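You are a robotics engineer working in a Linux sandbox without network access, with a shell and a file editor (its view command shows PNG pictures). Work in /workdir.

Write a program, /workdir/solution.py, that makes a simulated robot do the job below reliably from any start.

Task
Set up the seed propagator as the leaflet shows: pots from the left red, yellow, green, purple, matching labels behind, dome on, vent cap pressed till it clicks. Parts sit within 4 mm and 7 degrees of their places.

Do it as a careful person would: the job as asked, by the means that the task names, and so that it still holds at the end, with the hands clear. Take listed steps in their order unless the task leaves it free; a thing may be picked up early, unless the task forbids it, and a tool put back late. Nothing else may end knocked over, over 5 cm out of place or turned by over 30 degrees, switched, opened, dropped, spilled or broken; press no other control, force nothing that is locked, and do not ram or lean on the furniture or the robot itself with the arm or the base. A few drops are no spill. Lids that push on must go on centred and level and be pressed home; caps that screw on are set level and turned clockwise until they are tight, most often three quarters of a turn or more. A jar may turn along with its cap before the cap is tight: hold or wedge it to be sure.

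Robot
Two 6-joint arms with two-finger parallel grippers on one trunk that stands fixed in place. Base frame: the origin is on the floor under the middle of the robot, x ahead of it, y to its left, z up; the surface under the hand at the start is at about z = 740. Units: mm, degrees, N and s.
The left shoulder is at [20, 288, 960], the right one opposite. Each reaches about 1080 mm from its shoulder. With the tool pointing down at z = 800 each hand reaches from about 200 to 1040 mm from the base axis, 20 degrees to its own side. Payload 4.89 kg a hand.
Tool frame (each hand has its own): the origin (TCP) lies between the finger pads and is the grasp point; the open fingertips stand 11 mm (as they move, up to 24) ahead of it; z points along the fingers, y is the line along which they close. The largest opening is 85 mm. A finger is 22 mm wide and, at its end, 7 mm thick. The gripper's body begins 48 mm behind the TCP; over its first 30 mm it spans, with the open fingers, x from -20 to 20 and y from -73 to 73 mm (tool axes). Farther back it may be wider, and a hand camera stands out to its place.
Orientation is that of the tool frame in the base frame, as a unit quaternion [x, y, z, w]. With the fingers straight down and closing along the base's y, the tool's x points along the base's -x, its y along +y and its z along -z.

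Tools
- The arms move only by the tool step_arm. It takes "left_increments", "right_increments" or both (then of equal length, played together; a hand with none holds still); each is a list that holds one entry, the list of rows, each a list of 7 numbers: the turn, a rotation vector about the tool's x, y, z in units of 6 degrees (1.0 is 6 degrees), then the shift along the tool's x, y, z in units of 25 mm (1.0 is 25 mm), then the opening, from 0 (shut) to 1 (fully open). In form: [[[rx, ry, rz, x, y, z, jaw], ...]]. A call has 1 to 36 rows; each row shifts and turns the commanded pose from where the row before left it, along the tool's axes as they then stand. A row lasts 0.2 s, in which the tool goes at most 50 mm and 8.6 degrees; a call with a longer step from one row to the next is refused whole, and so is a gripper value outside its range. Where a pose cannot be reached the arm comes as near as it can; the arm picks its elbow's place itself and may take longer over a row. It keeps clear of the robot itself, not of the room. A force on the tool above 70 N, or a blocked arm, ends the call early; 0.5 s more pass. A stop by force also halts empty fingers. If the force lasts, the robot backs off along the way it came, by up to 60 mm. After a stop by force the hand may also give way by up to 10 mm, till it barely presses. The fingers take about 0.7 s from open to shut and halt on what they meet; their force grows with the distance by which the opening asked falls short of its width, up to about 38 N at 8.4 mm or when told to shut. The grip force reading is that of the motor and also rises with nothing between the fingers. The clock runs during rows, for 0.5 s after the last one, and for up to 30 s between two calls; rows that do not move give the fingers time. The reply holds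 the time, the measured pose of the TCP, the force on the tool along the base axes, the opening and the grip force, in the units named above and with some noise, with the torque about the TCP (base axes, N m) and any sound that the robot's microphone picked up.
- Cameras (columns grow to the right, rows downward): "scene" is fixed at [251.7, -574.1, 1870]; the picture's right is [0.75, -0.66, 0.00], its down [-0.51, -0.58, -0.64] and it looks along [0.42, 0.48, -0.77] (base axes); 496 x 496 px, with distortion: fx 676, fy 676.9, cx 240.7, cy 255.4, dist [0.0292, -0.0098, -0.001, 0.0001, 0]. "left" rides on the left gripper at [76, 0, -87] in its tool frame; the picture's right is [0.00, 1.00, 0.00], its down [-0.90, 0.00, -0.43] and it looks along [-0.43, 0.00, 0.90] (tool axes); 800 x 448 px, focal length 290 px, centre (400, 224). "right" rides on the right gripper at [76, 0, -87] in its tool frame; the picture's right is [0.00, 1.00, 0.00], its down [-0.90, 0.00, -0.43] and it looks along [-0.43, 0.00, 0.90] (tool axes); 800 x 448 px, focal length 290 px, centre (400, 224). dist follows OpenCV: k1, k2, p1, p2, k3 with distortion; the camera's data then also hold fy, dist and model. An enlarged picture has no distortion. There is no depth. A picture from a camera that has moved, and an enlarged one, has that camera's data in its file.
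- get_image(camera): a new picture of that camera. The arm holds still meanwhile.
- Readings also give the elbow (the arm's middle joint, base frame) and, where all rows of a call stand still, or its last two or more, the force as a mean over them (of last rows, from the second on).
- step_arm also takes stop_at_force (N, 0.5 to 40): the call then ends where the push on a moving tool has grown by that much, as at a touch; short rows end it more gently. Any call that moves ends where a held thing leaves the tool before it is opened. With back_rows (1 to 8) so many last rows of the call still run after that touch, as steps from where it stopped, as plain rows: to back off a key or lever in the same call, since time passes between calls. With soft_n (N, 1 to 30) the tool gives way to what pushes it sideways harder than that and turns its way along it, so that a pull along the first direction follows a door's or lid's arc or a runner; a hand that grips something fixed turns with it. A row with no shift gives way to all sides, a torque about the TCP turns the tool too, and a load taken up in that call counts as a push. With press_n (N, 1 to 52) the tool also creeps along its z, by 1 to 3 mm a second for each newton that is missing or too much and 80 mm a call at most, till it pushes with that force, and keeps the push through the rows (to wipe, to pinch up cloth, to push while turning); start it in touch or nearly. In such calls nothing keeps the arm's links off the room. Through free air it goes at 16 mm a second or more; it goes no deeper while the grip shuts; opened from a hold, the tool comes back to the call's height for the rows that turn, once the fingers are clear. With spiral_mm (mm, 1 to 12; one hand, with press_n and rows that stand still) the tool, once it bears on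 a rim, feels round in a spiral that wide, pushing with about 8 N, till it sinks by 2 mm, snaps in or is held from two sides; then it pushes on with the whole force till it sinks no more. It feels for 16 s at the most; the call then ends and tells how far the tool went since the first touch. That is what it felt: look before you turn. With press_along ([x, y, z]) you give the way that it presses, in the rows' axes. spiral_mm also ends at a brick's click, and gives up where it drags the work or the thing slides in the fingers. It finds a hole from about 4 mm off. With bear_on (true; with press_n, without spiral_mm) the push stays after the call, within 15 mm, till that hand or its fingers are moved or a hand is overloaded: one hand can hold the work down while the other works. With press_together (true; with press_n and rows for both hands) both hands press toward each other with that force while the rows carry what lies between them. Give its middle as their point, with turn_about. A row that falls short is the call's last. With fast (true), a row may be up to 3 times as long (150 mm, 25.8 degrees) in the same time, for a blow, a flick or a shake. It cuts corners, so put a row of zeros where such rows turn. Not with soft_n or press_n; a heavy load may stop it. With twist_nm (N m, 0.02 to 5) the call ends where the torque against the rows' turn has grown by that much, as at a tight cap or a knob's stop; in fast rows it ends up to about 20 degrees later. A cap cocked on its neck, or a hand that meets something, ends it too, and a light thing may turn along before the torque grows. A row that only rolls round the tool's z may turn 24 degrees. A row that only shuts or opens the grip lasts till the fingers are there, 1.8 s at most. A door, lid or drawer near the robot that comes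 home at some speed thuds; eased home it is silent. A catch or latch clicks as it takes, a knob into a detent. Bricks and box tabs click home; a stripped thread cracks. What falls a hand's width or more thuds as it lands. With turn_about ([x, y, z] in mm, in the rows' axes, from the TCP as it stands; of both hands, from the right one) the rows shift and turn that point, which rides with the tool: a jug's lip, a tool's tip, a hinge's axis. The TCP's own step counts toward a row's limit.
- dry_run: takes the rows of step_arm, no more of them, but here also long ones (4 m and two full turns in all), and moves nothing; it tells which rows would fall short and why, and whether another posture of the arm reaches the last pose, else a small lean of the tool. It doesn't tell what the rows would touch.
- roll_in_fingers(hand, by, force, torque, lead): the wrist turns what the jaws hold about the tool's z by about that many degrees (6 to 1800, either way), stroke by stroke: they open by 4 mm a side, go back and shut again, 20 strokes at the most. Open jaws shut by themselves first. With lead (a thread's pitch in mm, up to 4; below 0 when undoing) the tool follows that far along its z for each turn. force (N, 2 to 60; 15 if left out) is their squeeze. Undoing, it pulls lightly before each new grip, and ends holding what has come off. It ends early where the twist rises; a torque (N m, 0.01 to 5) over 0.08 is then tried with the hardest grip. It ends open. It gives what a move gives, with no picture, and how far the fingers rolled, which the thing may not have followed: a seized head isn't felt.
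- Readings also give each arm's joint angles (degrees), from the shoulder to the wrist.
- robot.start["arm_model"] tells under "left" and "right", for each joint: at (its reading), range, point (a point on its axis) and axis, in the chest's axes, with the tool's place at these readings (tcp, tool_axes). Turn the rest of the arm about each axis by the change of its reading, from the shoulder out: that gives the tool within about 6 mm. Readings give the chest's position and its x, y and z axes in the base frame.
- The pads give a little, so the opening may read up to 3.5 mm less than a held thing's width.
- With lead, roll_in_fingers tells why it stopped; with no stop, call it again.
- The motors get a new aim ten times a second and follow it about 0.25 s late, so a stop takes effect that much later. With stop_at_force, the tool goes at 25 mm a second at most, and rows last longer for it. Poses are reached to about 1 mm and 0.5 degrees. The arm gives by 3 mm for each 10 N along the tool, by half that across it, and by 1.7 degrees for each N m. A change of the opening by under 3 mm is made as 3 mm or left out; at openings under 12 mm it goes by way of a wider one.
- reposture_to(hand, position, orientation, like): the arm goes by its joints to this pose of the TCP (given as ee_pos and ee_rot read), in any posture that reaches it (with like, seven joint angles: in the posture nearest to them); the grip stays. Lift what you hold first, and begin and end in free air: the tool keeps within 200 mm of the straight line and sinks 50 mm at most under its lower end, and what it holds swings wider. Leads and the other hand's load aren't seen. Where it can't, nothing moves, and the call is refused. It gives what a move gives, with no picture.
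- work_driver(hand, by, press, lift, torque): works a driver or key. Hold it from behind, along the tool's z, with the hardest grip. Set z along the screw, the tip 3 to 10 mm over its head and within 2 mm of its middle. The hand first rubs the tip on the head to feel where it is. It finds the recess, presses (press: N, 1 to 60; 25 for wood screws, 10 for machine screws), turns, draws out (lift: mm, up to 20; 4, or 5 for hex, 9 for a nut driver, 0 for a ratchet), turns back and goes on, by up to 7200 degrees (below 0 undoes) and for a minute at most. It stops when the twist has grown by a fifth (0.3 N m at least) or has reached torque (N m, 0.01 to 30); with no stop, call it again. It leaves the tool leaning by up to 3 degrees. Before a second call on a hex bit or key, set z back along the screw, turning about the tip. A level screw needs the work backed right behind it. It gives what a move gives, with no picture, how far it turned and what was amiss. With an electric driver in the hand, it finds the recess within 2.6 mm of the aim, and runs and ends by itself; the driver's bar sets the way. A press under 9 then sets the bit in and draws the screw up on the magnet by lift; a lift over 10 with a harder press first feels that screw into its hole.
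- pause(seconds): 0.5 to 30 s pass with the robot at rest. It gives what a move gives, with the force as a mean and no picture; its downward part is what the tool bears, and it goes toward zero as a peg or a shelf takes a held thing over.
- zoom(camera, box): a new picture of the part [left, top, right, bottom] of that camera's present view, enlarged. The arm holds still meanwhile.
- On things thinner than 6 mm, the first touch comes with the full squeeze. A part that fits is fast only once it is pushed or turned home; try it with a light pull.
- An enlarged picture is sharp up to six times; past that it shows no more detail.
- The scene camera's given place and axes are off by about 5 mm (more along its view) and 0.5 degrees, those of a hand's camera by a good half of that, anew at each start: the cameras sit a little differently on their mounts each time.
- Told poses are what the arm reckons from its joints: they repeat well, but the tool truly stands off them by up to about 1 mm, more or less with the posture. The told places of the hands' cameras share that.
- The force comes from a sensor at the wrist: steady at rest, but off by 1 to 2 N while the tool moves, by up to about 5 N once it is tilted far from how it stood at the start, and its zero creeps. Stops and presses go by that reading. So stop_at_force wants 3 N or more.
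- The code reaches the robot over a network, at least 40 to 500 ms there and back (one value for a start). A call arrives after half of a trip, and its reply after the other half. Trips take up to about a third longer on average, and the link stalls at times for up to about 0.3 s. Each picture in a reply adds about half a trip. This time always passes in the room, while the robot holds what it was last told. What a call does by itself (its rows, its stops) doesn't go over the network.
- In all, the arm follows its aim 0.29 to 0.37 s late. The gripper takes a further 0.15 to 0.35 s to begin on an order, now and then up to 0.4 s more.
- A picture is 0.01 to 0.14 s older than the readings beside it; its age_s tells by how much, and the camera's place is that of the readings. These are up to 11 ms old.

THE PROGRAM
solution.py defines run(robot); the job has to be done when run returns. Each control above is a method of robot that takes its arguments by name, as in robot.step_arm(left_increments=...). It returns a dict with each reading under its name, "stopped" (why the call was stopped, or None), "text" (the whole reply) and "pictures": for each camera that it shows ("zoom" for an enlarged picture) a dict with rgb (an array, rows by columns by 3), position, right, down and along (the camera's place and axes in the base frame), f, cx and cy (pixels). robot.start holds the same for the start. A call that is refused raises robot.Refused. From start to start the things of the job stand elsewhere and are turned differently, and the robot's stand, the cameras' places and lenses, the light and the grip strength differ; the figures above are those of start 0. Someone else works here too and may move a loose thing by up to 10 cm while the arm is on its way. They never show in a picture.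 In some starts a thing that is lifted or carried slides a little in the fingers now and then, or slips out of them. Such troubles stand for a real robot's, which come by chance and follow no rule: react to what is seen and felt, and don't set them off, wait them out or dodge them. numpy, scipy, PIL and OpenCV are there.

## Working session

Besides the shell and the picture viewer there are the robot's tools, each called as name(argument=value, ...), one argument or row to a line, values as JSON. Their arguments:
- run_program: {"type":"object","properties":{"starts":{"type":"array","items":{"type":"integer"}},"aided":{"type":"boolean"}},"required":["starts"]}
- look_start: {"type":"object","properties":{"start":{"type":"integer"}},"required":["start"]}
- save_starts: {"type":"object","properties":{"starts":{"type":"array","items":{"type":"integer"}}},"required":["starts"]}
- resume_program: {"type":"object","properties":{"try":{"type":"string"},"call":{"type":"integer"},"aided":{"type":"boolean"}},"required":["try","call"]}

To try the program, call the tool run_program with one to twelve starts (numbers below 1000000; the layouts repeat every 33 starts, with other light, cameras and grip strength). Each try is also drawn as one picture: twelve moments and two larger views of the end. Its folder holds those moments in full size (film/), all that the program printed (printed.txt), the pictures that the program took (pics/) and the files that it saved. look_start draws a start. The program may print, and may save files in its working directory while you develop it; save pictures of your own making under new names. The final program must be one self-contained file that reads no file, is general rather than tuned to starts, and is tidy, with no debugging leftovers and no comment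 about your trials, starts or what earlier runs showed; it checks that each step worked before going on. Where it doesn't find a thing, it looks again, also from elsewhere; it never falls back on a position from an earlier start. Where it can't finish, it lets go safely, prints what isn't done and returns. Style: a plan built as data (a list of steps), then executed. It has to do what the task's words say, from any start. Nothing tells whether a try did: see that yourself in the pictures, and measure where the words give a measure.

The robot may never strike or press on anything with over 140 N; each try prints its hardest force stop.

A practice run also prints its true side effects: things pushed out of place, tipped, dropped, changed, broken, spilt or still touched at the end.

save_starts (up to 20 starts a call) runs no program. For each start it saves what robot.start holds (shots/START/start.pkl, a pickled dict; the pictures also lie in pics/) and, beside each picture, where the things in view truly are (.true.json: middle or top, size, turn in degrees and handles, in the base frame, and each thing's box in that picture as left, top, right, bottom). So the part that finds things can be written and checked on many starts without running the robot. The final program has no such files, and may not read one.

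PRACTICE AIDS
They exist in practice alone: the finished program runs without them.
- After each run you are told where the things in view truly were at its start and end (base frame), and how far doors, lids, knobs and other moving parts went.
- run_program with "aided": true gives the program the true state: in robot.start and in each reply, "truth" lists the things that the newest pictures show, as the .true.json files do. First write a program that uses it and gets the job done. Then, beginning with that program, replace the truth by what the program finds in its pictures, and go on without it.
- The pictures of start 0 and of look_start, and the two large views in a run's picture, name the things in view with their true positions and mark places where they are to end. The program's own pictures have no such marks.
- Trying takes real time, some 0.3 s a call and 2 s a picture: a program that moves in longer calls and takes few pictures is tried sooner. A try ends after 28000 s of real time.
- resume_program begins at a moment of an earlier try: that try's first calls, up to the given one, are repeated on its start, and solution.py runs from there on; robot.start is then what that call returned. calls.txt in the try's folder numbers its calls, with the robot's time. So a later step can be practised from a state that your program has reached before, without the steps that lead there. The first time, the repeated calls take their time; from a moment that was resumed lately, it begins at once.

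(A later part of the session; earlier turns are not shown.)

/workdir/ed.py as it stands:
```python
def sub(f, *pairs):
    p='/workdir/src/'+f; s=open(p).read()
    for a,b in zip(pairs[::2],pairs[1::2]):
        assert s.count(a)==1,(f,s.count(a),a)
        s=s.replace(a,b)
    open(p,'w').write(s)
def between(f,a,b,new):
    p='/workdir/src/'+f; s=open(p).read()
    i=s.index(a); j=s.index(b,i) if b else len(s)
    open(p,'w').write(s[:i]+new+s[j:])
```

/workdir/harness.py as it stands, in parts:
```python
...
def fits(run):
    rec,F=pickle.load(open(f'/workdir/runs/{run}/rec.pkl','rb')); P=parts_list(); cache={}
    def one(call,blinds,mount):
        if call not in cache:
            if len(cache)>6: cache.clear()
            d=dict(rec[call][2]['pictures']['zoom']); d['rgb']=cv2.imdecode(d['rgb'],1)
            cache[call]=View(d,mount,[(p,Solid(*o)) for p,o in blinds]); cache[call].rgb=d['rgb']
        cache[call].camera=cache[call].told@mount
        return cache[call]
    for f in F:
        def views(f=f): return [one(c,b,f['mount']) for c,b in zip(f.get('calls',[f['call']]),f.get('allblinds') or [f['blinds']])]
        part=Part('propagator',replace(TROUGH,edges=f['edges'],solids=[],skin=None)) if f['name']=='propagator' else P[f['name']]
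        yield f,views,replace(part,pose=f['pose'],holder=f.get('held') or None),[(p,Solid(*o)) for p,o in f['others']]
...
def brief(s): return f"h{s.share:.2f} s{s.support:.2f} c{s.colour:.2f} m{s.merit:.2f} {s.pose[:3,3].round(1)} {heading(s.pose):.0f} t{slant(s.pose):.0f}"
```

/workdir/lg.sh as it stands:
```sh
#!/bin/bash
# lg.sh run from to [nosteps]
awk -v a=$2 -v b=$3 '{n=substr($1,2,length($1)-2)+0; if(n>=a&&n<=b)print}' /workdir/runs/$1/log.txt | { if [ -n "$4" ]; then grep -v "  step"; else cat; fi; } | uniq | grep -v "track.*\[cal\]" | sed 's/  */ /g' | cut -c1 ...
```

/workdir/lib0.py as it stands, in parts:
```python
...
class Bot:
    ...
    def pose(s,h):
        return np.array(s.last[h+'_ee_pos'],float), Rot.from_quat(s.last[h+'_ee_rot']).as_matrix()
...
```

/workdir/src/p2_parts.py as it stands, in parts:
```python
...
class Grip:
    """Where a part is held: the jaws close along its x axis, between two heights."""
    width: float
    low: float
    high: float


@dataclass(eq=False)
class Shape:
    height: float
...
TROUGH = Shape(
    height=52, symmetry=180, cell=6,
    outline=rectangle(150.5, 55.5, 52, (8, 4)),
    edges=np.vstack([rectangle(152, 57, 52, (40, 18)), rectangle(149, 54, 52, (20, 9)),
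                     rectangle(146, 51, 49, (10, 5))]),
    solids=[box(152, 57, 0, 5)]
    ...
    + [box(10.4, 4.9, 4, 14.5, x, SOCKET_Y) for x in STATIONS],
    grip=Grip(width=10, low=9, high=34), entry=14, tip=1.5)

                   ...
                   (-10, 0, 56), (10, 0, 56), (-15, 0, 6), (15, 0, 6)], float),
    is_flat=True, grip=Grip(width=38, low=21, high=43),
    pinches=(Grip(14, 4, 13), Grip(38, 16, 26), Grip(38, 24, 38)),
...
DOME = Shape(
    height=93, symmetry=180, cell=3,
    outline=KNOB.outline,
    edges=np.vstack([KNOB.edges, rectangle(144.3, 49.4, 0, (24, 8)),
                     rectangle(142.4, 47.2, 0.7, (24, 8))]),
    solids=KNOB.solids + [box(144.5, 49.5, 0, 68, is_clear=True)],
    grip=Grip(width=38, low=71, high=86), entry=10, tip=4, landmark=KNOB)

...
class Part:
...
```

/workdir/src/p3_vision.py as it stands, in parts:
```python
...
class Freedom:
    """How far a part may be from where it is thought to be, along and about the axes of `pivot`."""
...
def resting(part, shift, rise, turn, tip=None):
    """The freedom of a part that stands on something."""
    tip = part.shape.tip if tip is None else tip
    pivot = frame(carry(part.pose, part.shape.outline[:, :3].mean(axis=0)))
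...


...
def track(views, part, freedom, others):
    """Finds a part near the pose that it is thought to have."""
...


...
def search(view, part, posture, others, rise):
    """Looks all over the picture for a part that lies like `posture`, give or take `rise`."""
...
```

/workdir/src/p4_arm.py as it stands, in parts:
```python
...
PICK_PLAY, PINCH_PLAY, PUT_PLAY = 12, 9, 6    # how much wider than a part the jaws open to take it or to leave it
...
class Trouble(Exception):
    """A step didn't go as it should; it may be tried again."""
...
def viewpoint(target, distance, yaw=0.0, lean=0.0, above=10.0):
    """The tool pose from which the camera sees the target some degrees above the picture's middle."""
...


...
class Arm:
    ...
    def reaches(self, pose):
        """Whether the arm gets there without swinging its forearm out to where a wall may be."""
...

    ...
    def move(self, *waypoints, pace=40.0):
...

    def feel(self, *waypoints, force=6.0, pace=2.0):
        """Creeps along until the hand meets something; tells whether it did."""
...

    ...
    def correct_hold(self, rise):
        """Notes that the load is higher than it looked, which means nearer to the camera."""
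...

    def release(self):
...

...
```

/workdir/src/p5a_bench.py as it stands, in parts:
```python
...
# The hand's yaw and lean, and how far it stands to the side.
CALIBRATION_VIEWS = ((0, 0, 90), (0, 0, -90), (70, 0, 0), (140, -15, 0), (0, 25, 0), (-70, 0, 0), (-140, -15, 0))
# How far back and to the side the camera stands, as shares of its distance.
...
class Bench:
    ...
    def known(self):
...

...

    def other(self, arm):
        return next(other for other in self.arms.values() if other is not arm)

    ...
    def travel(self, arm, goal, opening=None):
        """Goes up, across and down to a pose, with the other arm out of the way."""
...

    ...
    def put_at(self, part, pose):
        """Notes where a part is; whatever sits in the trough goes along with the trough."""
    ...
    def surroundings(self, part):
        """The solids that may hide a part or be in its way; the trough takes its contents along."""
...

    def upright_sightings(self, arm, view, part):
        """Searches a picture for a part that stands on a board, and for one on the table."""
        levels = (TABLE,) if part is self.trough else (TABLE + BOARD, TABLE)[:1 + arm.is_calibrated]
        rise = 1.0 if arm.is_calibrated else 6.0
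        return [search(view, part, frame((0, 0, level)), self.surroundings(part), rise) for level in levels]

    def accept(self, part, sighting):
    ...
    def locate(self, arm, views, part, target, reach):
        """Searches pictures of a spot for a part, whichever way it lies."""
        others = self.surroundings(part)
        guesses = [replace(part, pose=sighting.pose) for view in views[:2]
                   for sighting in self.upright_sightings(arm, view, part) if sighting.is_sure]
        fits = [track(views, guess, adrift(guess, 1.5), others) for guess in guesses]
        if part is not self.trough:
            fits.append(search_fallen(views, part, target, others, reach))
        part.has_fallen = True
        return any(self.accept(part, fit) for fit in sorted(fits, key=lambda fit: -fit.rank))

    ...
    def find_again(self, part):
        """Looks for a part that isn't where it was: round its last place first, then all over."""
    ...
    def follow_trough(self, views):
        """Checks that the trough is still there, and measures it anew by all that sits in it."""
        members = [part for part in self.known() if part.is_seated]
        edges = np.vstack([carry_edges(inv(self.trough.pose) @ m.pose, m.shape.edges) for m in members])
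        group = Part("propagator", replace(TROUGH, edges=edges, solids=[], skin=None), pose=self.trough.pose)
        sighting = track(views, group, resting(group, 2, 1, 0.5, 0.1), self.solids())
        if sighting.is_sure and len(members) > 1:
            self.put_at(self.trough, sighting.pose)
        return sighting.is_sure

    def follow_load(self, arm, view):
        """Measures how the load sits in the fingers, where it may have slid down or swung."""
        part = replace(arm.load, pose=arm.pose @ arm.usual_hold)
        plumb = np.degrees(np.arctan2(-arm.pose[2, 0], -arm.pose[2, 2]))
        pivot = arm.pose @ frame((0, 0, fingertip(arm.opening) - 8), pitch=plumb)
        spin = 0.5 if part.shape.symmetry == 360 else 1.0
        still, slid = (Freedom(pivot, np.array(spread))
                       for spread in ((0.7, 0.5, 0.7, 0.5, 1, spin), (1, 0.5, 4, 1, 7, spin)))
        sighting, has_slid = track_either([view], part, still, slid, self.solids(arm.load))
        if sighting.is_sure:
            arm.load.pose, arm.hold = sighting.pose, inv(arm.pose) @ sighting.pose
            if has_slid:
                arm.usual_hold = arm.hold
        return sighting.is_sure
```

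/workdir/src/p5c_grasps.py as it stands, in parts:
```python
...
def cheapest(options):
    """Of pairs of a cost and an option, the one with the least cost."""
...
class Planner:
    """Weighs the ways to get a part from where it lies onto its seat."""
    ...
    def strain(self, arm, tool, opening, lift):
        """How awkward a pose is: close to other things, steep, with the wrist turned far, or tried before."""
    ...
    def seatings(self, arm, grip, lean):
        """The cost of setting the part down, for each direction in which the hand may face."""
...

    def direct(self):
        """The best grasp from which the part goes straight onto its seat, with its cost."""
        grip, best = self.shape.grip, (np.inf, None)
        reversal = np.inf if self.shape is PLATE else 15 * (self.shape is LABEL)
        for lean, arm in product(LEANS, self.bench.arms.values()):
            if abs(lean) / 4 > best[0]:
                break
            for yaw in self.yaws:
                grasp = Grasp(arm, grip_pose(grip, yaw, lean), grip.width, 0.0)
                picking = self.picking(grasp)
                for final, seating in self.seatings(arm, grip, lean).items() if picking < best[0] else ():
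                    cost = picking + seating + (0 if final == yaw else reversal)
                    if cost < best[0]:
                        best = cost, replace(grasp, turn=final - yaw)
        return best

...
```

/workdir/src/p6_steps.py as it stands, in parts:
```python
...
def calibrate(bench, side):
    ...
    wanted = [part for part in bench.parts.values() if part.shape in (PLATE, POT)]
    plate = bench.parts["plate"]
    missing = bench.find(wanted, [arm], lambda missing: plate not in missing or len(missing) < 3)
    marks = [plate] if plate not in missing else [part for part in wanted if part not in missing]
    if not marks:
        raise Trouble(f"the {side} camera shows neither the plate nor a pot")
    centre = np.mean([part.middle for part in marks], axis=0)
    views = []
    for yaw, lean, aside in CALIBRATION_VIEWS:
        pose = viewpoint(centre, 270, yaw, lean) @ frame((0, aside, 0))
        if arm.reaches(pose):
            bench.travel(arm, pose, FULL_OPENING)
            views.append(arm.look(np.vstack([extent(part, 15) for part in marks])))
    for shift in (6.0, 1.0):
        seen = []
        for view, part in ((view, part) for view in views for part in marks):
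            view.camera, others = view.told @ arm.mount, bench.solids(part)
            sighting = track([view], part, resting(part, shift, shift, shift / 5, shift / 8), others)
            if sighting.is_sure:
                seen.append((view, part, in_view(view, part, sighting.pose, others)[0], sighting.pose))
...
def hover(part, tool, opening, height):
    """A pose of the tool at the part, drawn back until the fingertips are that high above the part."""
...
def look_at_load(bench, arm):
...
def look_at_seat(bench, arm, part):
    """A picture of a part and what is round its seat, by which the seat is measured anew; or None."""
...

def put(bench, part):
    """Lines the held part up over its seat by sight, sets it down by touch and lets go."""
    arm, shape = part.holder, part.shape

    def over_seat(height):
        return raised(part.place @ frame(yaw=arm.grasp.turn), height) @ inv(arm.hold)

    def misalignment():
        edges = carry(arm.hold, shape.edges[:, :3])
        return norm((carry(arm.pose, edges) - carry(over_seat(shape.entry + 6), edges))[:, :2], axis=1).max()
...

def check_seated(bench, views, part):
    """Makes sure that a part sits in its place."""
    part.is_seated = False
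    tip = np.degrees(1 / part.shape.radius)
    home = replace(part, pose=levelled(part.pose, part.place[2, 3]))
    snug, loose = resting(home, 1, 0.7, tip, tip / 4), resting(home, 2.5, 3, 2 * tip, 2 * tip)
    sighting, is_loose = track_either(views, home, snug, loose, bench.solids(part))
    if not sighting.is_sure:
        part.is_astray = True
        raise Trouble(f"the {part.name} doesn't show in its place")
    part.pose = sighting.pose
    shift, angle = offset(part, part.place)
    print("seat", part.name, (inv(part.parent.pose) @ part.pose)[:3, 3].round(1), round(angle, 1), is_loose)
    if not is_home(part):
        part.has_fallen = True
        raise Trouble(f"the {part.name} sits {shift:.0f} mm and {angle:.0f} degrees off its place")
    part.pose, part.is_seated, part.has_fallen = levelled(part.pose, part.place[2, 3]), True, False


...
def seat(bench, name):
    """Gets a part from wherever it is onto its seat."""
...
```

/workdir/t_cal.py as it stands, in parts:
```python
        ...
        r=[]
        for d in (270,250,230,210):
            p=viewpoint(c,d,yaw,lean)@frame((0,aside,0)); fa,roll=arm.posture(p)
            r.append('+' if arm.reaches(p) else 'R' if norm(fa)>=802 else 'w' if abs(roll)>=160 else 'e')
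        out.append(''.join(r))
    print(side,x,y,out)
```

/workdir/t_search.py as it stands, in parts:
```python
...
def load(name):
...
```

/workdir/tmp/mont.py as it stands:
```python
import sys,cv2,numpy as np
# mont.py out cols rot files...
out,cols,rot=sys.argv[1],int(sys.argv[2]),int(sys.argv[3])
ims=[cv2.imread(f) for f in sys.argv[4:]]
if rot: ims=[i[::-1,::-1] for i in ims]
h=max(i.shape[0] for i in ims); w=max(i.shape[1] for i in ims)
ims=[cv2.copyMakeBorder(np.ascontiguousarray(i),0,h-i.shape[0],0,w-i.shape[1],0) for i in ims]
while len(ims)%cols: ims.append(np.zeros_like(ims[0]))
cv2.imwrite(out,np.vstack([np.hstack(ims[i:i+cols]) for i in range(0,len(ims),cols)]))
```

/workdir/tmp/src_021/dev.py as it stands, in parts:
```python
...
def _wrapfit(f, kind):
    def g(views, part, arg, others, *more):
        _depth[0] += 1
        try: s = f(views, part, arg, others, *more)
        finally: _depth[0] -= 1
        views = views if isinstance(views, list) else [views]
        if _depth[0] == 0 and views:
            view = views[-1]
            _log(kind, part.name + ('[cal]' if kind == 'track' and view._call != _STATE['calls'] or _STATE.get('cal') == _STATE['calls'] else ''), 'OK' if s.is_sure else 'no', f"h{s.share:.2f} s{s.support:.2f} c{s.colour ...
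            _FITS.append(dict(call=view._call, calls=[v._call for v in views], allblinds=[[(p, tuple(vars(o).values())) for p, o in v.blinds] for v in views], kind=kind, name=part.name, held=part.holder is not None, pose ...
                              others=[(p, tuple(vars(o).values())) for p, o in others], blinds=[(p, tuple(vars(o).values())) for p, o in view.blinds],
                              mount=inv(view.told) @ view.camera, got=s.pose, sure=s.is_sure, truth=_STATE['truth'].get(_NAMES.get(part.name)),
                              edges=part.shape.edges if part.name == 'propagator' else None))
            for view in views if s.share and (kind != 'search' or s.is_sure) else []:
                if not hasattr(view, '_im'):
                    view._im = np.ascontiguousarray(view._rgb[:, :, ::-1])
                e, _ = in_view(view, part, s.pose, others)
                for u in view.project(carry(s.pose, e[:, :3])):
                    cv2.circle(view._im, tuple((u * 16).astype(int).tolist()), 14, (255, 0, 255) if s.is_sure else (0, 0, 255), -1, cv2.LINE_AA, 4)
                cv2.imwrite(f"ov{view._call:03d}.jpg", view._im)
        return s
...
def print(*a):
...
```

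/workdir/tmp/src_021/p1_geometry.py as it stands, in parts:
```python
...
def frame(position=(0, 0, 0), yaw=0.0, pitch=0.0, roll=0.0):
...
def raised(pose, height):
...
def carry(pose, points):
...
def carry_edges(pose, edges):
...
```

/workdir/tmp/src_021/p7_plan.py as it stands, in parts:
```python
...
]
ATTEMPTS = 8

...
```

```bash
cd /workdir && cat > t_group.py <<'EOF'
from harness import *
rng=np.random.default_rng(1)
for run in sys.argv[1:]:
    F=[x for x in fits(run) if x[0]['name']=='propagator']
    F=[x for x in F if any(s.is_clear and abs(p[1,3]-x[2].pose[1,3])<30 for p,s in x[3])][:9]
    good,bad=[],[]
    for f,views,part,others in F[::2]:
        v=views(); s=track(v,part,Freedom(*f['arg']),others); good.append(f"{s.support:.2f}/{s.merit:.2f}")
        for _ in range(3):
            a=rng.uniform(0,6.28); p=replace(part,pose=frame(np.array([np.cos(a),np.sin(a),0])*rng.uniform(15,60))@part.pose)
            s=track(v,p,resting(p,2,1,.5,.1),others); bad.append((s.support,s.merit))
    print(run,' '.join(good),'| moved max',np.max(bad,axis=0) if bad else '',flush=True)
EOF
export OMP_NUM_THREADS=1; (python3 t_group.py 022_start10{0,1,2,3,4,5} > tmp/c1.txt &) ; timeout 570 python3 t_group.py 022_start10{6,7,8,9} 022_start11{0,1} > tmp/c2.txt; sleep 8; cat tmp/c1.txt tmp/c2.txt;  ./lg.sh 022_start106 226 282 | grep -v "search\|track plate" | cut -c1-130 | uniq -w 20 | head -40
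```

```text
022_start100 0.81/0.59 0.75/0.58 0.77/0.52 0.81/0.62 | moved max [0.27 0.18]
022_start101 0.76/0.54 0.74/0.49 0.79/0.53 0.76/0.50 0.70/0.52 | moved max [0.29 0.19]
022_start102 0.62/0.54 0.61/0.51 0.41/0.42 0.48/0.39 0.48/0.40 | moved max [0.33 0.36]
022_start103 0.88/0.57 0.83/0.55 0.75/0.52 0.86/0.55 0.82/0.57 | moved max [0.27 0.22]
022_start104 0.84/0.56 0.81/0.53 0.85/0.60 0.82/0.56 | moved max [0.29 0.2 ]
022_start105 0.84/0.56 0.81/0.52 0.82/0.55 0.77/0.53 | moved max [0.3 0.2]
022_start106 0.76/0.56 0.74/0.49 0.75/0.46 0.77/0.48 0.81/0.53 | moved max [0.3  0.19]
022_start107 0.89/0.61 0.87/0.59 0.87/0.56 0.82/0.58 | moved max [0.27 0.17]
022_start108 0.74/0.54 0.68/0.47 0.72/0.49 0.73/0.52 0.73/0.54 | moved max [0.25 0.21]
022_start109 0.75/0.52 0.74/0.51 0.78/0.52 0.79/0.53 0.66/0.52 | moved max [0.29 0.21]
022_start110 0.87/0.60 0.83/0.56 0.87/0.54 0.83/0.56 | moved max [0.3 0.2]
022_start111 0.85/0.57 0.80/0.53 0.87/0.57 0.83/0.57 | moved max [0.27 0.2 ]
[226] step left 15 [876.6, 96.2, 922.4] F [-0.5, -0.2, -0.4] w 85.2 t 477.7 
[228] step left 6 [860.0, -18.0, 924.9] F [0.0, 0.2, -0.3] w 85.2 t 480.1 
[229] track propagator OK h0.46 s0.79 c1.00 m0.73 [852.4 41.2 739.9] -90.3 t0.0 
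[229] track red pot OK h1.00 s0.92 c1.00 m0.77 [843.1 151.8 748.6] 39.9 t0.0 
[229] PRINT seat red pot [-110.5 -10. -29.3] 0.0 False
[229] track red label OK h1.00 s0.80 c0.99 m0.68 [884.2 151.6 779. ] -90.6 t0.2 
[229] PRINT seat red label [-110.7 31. 1.1] 0.2 False
[229] track yellow pot OK h1.00 s0.96 c1.00 m0.81 [842.3 87.1 748.8] -10.4 t0.0 
[229] PRINT seat yellow pot [-45.8 -10.3 -29.1] 0.1 False
[229] track yellow label OK h1.00 s0.92 c0.93 m0.74 [883.8 85.6 779. ] -90.4 t0.3 
[229] PRINT seat yellow label [-44.8 31.2 1.1] 0.3 False
[229] track green pot OK h1.00 s0.95 c0.93 m0.78 [842. -3.9 748.9] 29.5 t0.0 
[229] PRINT seat green pot [ 45.2 -9.7 -29. ] 0.1 False
[229] track green label OK h1.00 s0.89 c0.84 m0.70 [882.7 -4.2 779.2] -90.3 t0.2 
[229] PRINT seat green label [45. 31. 1.4] 0.3 False
[229] track purple pot OK h1.00 s0.97 c0.80 m0.79 [841.1 -69.4 748.9] 49.6 t0.1 
[229] PRINT seat purple pot [110.7 -10. -28.9] 0.1 False
[229] track purple label OK h1.00 s0.87 c0.71 m0.62 [882.5 -69.8 779. ] -91.7 t0.2 
[229] PRINT seat purple label [110.6 31.4 1.1] 1.2 False
[229] route dome 3 [-0. -0. 93.] left w 38 slant 0 rel 0 yaw 90 turn 0 0s
[230] step left 15 [865.3, 404.2, 888.2] F [-0.2, -0.4, -0.2] w 50.4 t 488.8 
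[231] track dome OK h1.00 s0.83 c1.00 m0.65 [867.2 405.1 752.5] -0.2 t0.3 
[232] step left 1 [867.0, 405.3, 874.2] F [-0.3, -0.2, -0.4] w 50.4 t 490.4 
[233] step left 10 {'stop_at_force': 6.0} [867.1, 405.0, 845.2] F [-0.1, -0.4, 0.4] w 50.4 t 493.3 
[234] track dome OK h0.96 s0.85 c1.00 m0.63 [866.3 405.1 751.9] -0.0 t0.4 
[235] step left 1 [867.1, 404.9, 845.3] F [-1.7, -0.4, 6.3] w 38.0 t 496.1 
[236] step left 6 [866.8, 404.8, 862.7] F [-0.5, 0.2, -1.8] w 38.0 t 498.1 
[237] step left 7 [866.6, 405.3, 935.0] F [-0.5, -0.5, -1.6] w 38.0 t 501.5 
[238] step left 17 [851.1, 40.9, 909.3] F [-0.6, -0.5, -0.4] w 37.6 t 505.9 
[239] track dome no h0.88 s0.42 c1.00 m0.35 [845. 38.5 813.4] -90.3 t2.9 
[239] PRINT Trying to put the dome on: the dome doesn't show in the fingers.
[240] step left 6 [851.3, 41.0, 929.2] F [-0.3, 0.1, -2.1] w 37.6 t 508.5 
[241] step left 1 [851.4, 41.0, 934.2] F [0.0, -0.5, -2.0] w 37.6 t 509.8 
[242] step left 2 [851.4, 41.3, 911.4] F [0.3, -0.5, -1.2] w 37.6 t 511.0 
[243] track dome no h0.90 s0.32 c1.00 m0.30 [844.7 42. 816.9] -90.1 t3.2 
[243] PRINT Trying to put the dome on: the dome doesn't show in the fingers.
[244] step left 6 [851.6, 41.0, 930.6] F [-0.4, 0.0, -2.3] w 37.6 t 513.8 
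[245] step left 1 [851.6, 41.1, 934.1] F [0.0, -0.3, -1.8] w 37.6 t 515.0 
[246] step left 2 [851.2, 41.3, 910.0] F [-0.1, -0.3, -1.5] w 37.6 t 516.3 
[247] track dome no h0.91 s0.39 c1.00 m0.34 [844.9 39.8 814. ] -90.3 t2.7 
```

```bash
cd /workdir && ./lg.sh 022_start106 248 283 | grep "track dome\|PRINT\|TOUCH" | cut -c1-110 | uniq -w 16 | head -20; python3 tmp/mont.py tmp/a.jpg 2 0 runs/022_start106/ov{234,239,247,257}.jpg 2>&1 | tail -1;  ls runs/022_start106/ov2[4-7]* | sed 's/.*ov//' | tr '\n' ' '
```

```text
[251] track dome no h0.92 s0.29 c1.00 m0.30 [845.8 42.3 814.8] -89.6 t2.6 
[254] track dome OK h0.91 s0.61 c1.00 m0.51 [850.3 42. 799.3] -90.4 t1.0 
[257] track dome OK h0.89 s0.59 c1.00 m0.52 [850.3 41.6 798.8] -90.4 t1.3 
[260] track dome OK h0.90 s0.55 c1.00 m0.50 [854.1 41.6 797. ] -89.2 t0.8 
[263] track dome OK h0.86 s0.61 c1.00 m0.50 [850.1 41. 797.7] -90.4 t1.4 
[266] track dome OK h0.89 s0.52 c1.00 m0.47 [853.4 40.4 797.5] -89.5 t1.0 
[269] track dome OK h0.86 s0.55 c1.00 m0.52 [849.8 41. 798.5] -90.4 t1.0 
[272] track dome OK h0.87 s0.53 c1.00 m0.48 [851.6 41.3 798. ] -91.2 t1.2 
[274] PRINT Trying to put the dome on: the dome can't be lined up from this grasp.
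[276] track dome OK h0.88 s0.60 c1.00 m0.56 [852.5 42.9 814.2] -96.4 t0.7 
[279] step left 18 {'stop_at_force': 6.0} [601.0, 118.3, 840.5] F [-0.3, 0.4, 1.4] w 37.6 t 558.1 stopped in r
[281] PRINT Trying to put the dome on: the dome had to be laid aside for a new grasp.
243.jpg 247.jpg 251.jpg 252.jpg 254.jpg 255.jpg 257.jpg 258.jpg 260.jpg 261.jpg 263.jpg 264.jpg 266.jpg 267.jpg 269.jpg 270.jpg 272.jpg 273.jpg 276.jpg 
```

View /workdir/tmp/a.jpg

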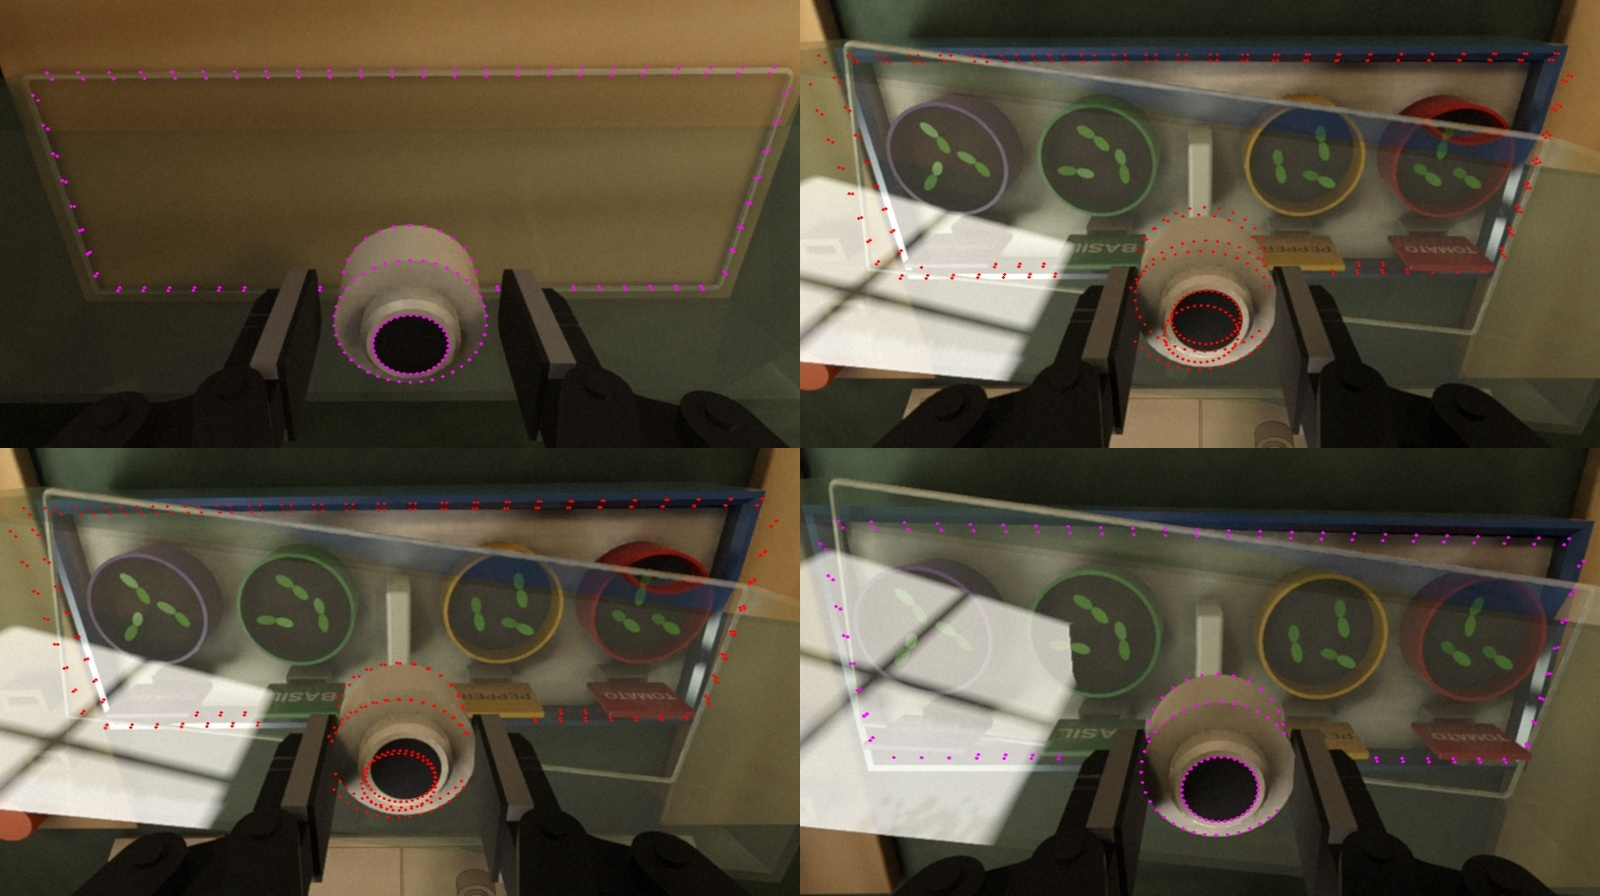

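```bash
cd /workdir && cat > t_spin.py <<'EOF'
from harness import *
rng=np.random.default_rng(1); res={}
for run in sys.argv[1:]:
    F=[x for x in fits(run) if x[0]['name']=='dome' and x[0]['held'] and x[0]['arg'][1][2]==4]
    for f,views,part,others in (F[:8:2] if run.endswith('106') else F[:2]):
        v=views(); piv=f['arg'][0]
        if run.endswith('106'):
            print(run,f['call'],[(sp,brief(track(v,part,Freedom(piv,np.array((1,.5,4,1,7,sp))),others))) for sp in (3,6,10)],flush=True); continue
        true=f['got']
        for yaw in (0,4,-7,12):
            p=replace(part,pose=piv@frame((0,0,-4*(yaw!=0)),yaw)@inv(piv)@true)
            for sp in (1,4,8):
                s=track(v,p,Freedom(piv,np.array((1,.5,4,1,7 if sp<8 else 3,sp))),others)
                e=norm(carry(s.pose,DOME.edges[:,:3])-carry(true,DOME.edges[:,:3]),axis=1).max()
                res.setdefault((yaw,sp),[]).append((e,s.support))
for k,r in sorted(res.items()):
    r=np.array(r); ok=r[:,0]<2.5; print(k,'found',ok.sum(),'of',len(r),'min s good',r[ok,1].min(initial=1).round(2),'max s bad',r[~ok,1].max(initial=0).round(2))
EOF
export OMP_NUM_THREADS=1; (python3 t_spin.py 022_start10{0,1,2,3,4,6} > tmp/c1.txt &) ; timeout 570 python3 t_spin.py 022_start10{5,7,8,9} 022_start11{0,1} > tmp/c2.txt; sleep 8; cat tmp/c1.txt tmp/c2.txt
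```

```text
022_start106 239 [(3, 'h0.89 s0.80 c1.00 m0.64 [859.3  39.3 808.6] -98 t6'), (6, 'h0.89 s0.80 c1.00 m0.64 [859.3  39.3 808.6] -98 t6'), (10, 'h0.89 s0.80 c1.00 m0.64 [859.3  39.3 808.6] -98 t6')]
022_start106 247 [(3, 'h0.89 s0.78 c1.00 m0.64 [858.9  39.7 809.2] -99 t6'), (6, 'h0.89 s0.78 c1.00 m0.64 [858.9  39.8 809.2] -99 t6'), (10, 'h0.89 s0.78 c1.00 m0.64 [858.9  39.7 809.2] -99 t6')]
022_start106 254 [(3, 'h0.86 s0.85 c1.00 m0.66 [850.3  42.3 799.8] -97 t1'), (6, 'h0.86 s0.85 c1.00 m0.66 [850.3  42.3 799.8] -97 t1'), (10, 'h0.86 s0.86 c1.00 m0.66 [850.3  42.3 799.8] -97 t1')]
022_start106 260 [(3, 'h0.86 s0.86 c1.00 m0.67 [851.2  42.4 798.1] -97 t2'), (6, 'h0.86 s0.86 c1.00 m0.67 [851.2  42.4 798.1] -97 t2'), (10, 'h0.86 s0.86 c1.00 m0.67 [851.2  42.4 798.1] -97 t2')]
(-7, 1) found 0 of 10 min s good 1.0 max s bad 0.62
(-7, 4) found 10 of 10 min s good 0.83 max s bad 0.0
(-7, 8) found 10 of 10 min s good 0.81 max s bad 0.0
(0, 1) found 10 of 10 min s good 0.85 max s bad 0.0
(0, 4) found 10 of 10 min s good 0.85 max s bad 0.0
(0, 8) found 10 of 10 min s good 0.85 max s bad 0.0
(4, 1) found 10 of 10 min s good 0.85 max s bad 0.0
(4, 4) found 10 of 10 min s good 0.83 max s bad 0.0
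(4, 8) found 10 of 10 min s good 0.85 max s bad 0.0
(12, 1) found 0 of 10 min s good 1.0 max s bad 0.65
(12, 4) found 5 of 10 min s good 0.87 max s bad 0.71
(12, 8) found 10 of 10 min s good 0.82 max s bad 0.0
(-7, 1) found 0 of 12 min s good 1.0 max s bad 0.69
(-7, 4) found 12 of 12 min s good 0.85 max s bad 0.0
(-7, 8) found 12 of 12 min s good 0.83 max s bad 0.0
(0, 1) found 12 of 12 min s good 0.85 max s bad 0.0
(0, 4) found 12 of 12 min s good 0.85 max s bad 0.0
(0, 8) found 12 of 12 min s good 0.85 max s bad 0.0
(4, 1) found 9 of 12 min s good 0.85 max s bad 0.74
(4, 4) found 12 of 12 min s good 0.82 max s bad 0.0
(4, 8) found 12 of 12 min s good 0.85 max s bad 0.0
(12, 1) found 0 of 12 min s good 1.0 max s bad 0.64
(12, 4) found 5 of 12 min s good 0.86 max s bad 0.62
(12, 8) found 12 of 12 min s good 0.85 max s bad 0.0
```

```bash
cd /workdir && python3 - <<'EOF'
from ed import *
sub('p5a_bench.py',
 '''CALIBRATION_VIEWS = ((0, 0, 90), (0, 0, -90), (70, 0, 0), (140, -15, 0), (0, 25, 0), (-70, 0, 0), (-140, -15, 0))''',
 '''CALIBRATION_VIEWS = ((0, 0, 90), (0, 0, -90), (70, 0, 0), (140, -15, 0), (0, 25, 0), (-70, 0, 0), (-140, -15, 0),
                     (-100, 0, -90), (-60, 10, 90), (-35, 25, -90), (-70, 25, 0))''',
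 '''    def other(self, arm):''','''    def assembly(self):
        """The trough with all that sits in it, as one part."""
        members = [(inv(self.trough.pose) @ part.pose, part.shape) for part in self.known() if part.is_seated]
        shape = replace(TROUGH, symmetry=360 if len(members) > 1 else 180,
                        edges=np.vstack([carry_edges(pose, shape.edges) for pose, shape in members]),
                        solids=[replace(solid, centre=carry(pose, solid.centre))
                                for pose, shape in members for solid in shape.solids])
        return Part("propagator", shape, pose=self.trough.pose)

    def other(self, arm):''',
 '''        return [search(view, part, frame((0, 0, level)), self.surroundings(part), rise) for level in levels]
''','''        return [search(view, self.sought(part), frame((0, 0, level)), self.surroundings(part), rise)
                for level in levels]
''',
 '''    def upright_sightings(self''','''    def sought(self, part):
        """What a part looks like just now: the trough is known by its contents as well."""
        return self.assembly() if part is self.trough and self.parts["plate"].is_seated else part

    def upright_sightings(self''',
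 "guesses = [replace(part, pose=sighting.pose) for view","guesses = [replace(self.sought(part), pose=sighting.pose) for view",
 '''        members = [part for part in self.known() if part.is_seated]
        edges = np.vstack([carry_edges(inv(self.trough.pose) @ m.pose, m.shape.edges) for m in members])
        group = Part("propagator", replace(TROUGH, edges=edges, solids=[], skin=None), pose=self.trough.pose)
        sighting = track(views, group, resting(group, 2, 1, 0.5, 0.1), self.solids())
        if sighting.is_sure and len(members) > 1:
            self.put_at(self.trough, sighting.pose)
        return sighting.is_sure
''','''        whole = self.assembly()
        sighting = track(views, whole, resting(whole, 2, 1, 0.5, 0.1), self.surroundings(self.trough))
        if not self.parts["plate"].is_seated:
            return sighting.is_sure
        if sighting.support > 0.42:
            self.put_at(self.trough, sighting.pose)
        return sighting.support > 0.42
''',
 '''        spin = 0.5 if part.shape.symmetry == 360 else 1.0
        still, slid = (Freedom(pivot, np.array(spread))
                       for spread in ((0.7, 0.5, 0.7, 0.5, 1, spin), (1, 0.5, 4, 1, 7, spin)))
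''','''        spin = part.shape.grip.spin
        still, slid = (Freedom(pivot, np.array(spread))
                       for spread in ((0.7, 0.5, 0.7, 0.5, 1, min(spin, 1)), (1, 0.5, 4, 1, 7, spin)))
''')
sub('p2_parts.py','''    high: float


''','''    high: float
    spin: float = 1.0    # how far the part may turn about its z axis between the pads


''','Grip(width=10, low=9, high=34)','Grip(width=10, low=9, high=34, spin=0.5)',
 'Grip(width=38, low=71, high=86)','Grip(width=38, low=71, high=86, spin=7)',
 'Grip(width=38, low=21, high=43)','Grip(width=38, low=21, high=43, spin=1.5)')
sub('p5c_grasps.py',
 '''    def direct(self):''','''    def safe_seatings(self, arm, grip, lean):
        """Those costs, and a little more where the hand couldn't make up for a swing of the part."""
        costs, *swung = (self.seatings(arm, grip, lean + swing) for swing in (0, -10, 10))
        return {yaw: cost + sum(10 * (other[yaw] > 100) for other in swung) for yaw, cost in costs.items()}

    def final_turn(self, arm):
        """How best to turn the part on its seat, as it now sits in the fingers; None if no way will do."""
        grasp, place = arm.grasp, self.part.place
        cost, turn = cheapest(
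            (self.strain(arm, place @ frame(yaw=grasp.turn + extra) @ inv(arm.hold), grasp.width + PUT_PLAY,
                         self.shape.entry + 6) + 60 * (extra != 0), grasp.turn + extra)
            for extra in range(0, 360, self.shape.symmetry or 20))
        return turn if cost < 135 else None

    def direct(self):''',
 "for final, seating in self.seatings(arm, grip, lean).items() if picking","for final, seating in self.safe_seatings(arm, grip, lean).items() if picking")
sub('p6_steps.py',
 '''    for yaw, lean, aside in CALIBRATION_VIEWS:
        pose = viewpoint(centre, 270, yaw, lean) @ frame((0, aside, 0))
        if arm.reaches(pose):
''','''    for yaw, lean, aside in CALIBRATION_VIEWS:
        pose = viewpoint(centre, 255, yaw * arm.sign, lean) @ frame((0, aside * arm.sign, 0))
        if arm.reaches(pose) and len(views) < 7:
''')
between('p6_steps.py','def put(bench','def check_seated','''def over_seat(arm, height):
    """The tool's pose at which its load is that high above its seat."""
    return raised(arm.load.place @ frame(yaw=arm.grasp.turn), height) @ inv(arm.hold)


def gap(part):
    return part.pose[2, 3] - part.place[2, 3]


def line_up(bench, part):
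    """Carries the held part to its seat, and lines it up just above that by sight."""
    arm, height = part.holder, part.shape.entry + 6
    clear = max(Planner(bench, part).level - part.place[2, 3], height + 15)
    bench.travel(arm, over_seat(arm, clear))
    for count in range(8):
        look_at_load(bench, arm)
        if look_at_seat(bench, arm, part) is None:
            bench.find_again(bench.trough)
            raise Trouble("the trough wasn't where it had been")
        turn, arm.grasp.turn = arm.grasp.turn, Planner(bench, part).final_turn(arm)
        if arm.grasp.turn is None:
            break
        edges = carry(arm.hold, part.shape.edges[:, :3])
        error = norm((carry(arm.pose, edges) - carry(over_seat(arm, height), edges))[:, :2], axis=1).max()
        if arm.grasp.turn != turn:
            bench.travel(arm, over_seat(arm, clear))
        elif gap(part) < height + 6 and error < 1.0 + 0.15 * count:
            return
        else:
            arm.move(*[over_seat(arm, gap(part))] * (error > 4), over_seat(arm, height), pace=10)
    arm.grasp.turn = None
    raise Trouble(f"the {part.name} can't be lined up from this grasp")


def set_down(bench, part):
    """Lowers the held part into its seat by touch, and lets go."""
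    arm, entry = part.holder, part.shape.entry
    arm.feel(over_seat(arm, entry + 1), over_seat(arm, -4))
    if gap(part) > 2.5:
        print("gap", "first", part.name, round(gap(part), 1))
        arm.feel(over_seat(arm, -4), force=13, pace=1)
    height = gap(part)
    print("gap", part.name, round(height, 1))
    if height > 4:
        bench.misses.append(over_seat(arm, 0))
        if part.shape.is_flat and abs(entry - height) < 6:
            arm.correct_hold(entry - height)
        raise Trouble(f"the {part.name} stuck {height:.0f} mm above its seat")
    bench.misses.clear()
    arm.release()
    arm.move(hover(part, arm.pose, arm.opening, 25), pace=10)


''')
sub('p6_steps.py','''    put(bench, part)
''','''    line_up(bench, part)
    set_down(bench, part)
''')
sub('p7_plan.py','ATTEMPTS = 8','ATTEMPTS = 10')
sub('dev.py',"edges=part.shape.edges if part.name == 'propagator' else None","edges=part.shape.edges if part.name == 'propagator' else None, solids=[tuple(vars(o).values()) for o in part.shape.solids]")
EOF
sed -i 's/\*\[over_seat(arm, gap(part))\] \* (error > 4)/*[over_seat(arm, gap(part))] * bool(error > 4)/' src/p6_steps.py
sed -i "s/replace(TROUGH,edges=f\['edges'\],solids=\[\],skin=None)/replace(TROUGH,edges=f['edges'],solids=[Solid(*o) for o in f.get('solids',[])])/" harness.py
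sed -i 's/for d in (270,250,230,210)/for d in (255,)/; s/viewpoint(c,d,yaw,lean)@frame((0,aside,0))/viewpoint(c,d,yaw*arm.sign,lean)@frame((0,aside*arm.sign,0))/; s/print(side,x,y,out)/print(side,x,y,"".join(out))/' t_cal.py; ./build.sh && python3 t_cal.py; cat t_route.py | head -30
```

```text
1931 solution.py
left 817 376 e+ee+++eeee
left 817 476 e++e++++e+e
left 867 276 e++e++++e+e
left 817 326 e++e++++eee
left 760 560 e++e++++e+e
left 900 540 e++e++++R+e
left 950 300 RRRe+R++R+e
left 730 400 e+ee++++eee
right 750 -120 +++++++++++
right 800 -220 ++++++++++e
right 750 -20 +++++++++++
from harness import *
import json
N={"trough": "stoneware trough", "plate": "pot plate", "dome": "clear dome", "cap": "vent cap",
   "red label": "tomato label", "yellow label": "pepper label", "green label": "basil label", "purple label": "eggplant label",**{f"{c} pot": f"{c} seedling pot" for c in ROW}}
def truth(i):
    T={}
    for f in glob.glob(f'/workdir/shots/{i%33}/pics/*.true.json'):
        for t in json.load(open(f))['things']: T[t['name']]=t
    return T
class R:
    Refused=KeyError
    def __init__(s,i): s.start=pickle.load(open(f'/workdir/shots/{i}/start.pkl','rb'))
def bench_of(i):
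    b=Bench(R(i)); T=truth(i)
    for n,p in b.parts.items():
        t=T[N[n]]; c=np.array(t['centre'],float); c[2]=740 if n=='trough' else 752
        b.put_at(p,frame(c,t['yaw']))
    return b
if __name__=='__main__':
  for i in map(int,sys.argv[1:]):
    try: b=bench_of(i)
    except KeyError as e: print(i,'no truth',e); continue
    out=[]; t0=time.time()
    b.stands=[(p.pose,p.shape.stand) for p in b.known() if p.shape.stand is not None]
    for step in PLAN:
        if step.action is not seat: continue
        p=b.parts[step.arguments[0]]
        try:
            r=choose_grasp(b,p); t=p.pose@r.tool; t2=p.place@frame(yaw=r.turn)@r.tool; s=b.solids(p)
            rooms=[clearance(r.arm.bulk(q,p.shape.grip.width+k),s) for q,k in ((t,PICK_PLAY),(t2,PUT_PLAY))]
```

```bash
cd /workdir && ls && wc -l src/* && cat build.sh && cat t_cal.py
```

```text
ba.py
build.sh
ed.py
harness.py
lg.sh
lib0.py
m1.py
m2.py
m3.py
m4.py
m5.py
m6.py
meas.py
pics
runs
shots
solution.py
src
start0
stats.py
t_cal.py
t_col.py
t_col2.py
t_conf.py
t_conf2.py
t_fall.py
t_group.py
t_held.py
t_plan.py
t_route.py
t_search.py
t_slide.py
t_spin.py
t_track.py
t_wall.py
tmp
  109 src/dev.py
   30 src/exp.py
  165 src/p1_geometry.py
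  174 src/p2_parts.py
  458 src/p3_vision.py
  195 src/p4_arm.py
  248 src/p5a_bench.py
  159 src/p5c_grasps.py
  367 src/p6_steps.py
   56 src/p7_plan.py
 1961 total
#!/bin/bash
cd /workdir
if [ "$1" = final ]; then cat src/p[1-7]*_*.py > solution.py; else cat src/p[1-7]*_*.py src/dev.py ${1:+src/$1.py} > solution.py; fi
python3 -c "import solution" && wc -l solution.py
from harness import *
class R:
    start=pickle.load(open('shots/0/start.pkl','rb')); Refused=Exception
b=Bench(R)
for side,places in (('left',[(817,376),(817,476),(867,276),(817,326),(760,560),(900,540),(950,300),(730,400)]),('right',[(750,-120),(800,-220),(750,-20)])):
  for x,y in places:
    arm=b.arms[side]; c=np.array([x,y,769.]); arm.leeway=max(45,arm.sign*(c-arm.shoulder)[1]+120)
    out=[]
    for yaw,lean,aside in CALIBRATION_VIEWS:
        r=[]
        for d in (255,):
            p=viewpoint(c,d,yaw*arm.sign,lean)@frame((0,aside*arm.sign,0)); fa,roll=arm.posture(p)
            r.append('+' if arm.reaches(p) else 'R' if norm(fa)>=802 else 'w' if abs(roll)>=160 else 'e')
        out.append(''.join(r))
    print(side,x,y,"".join(out))
```

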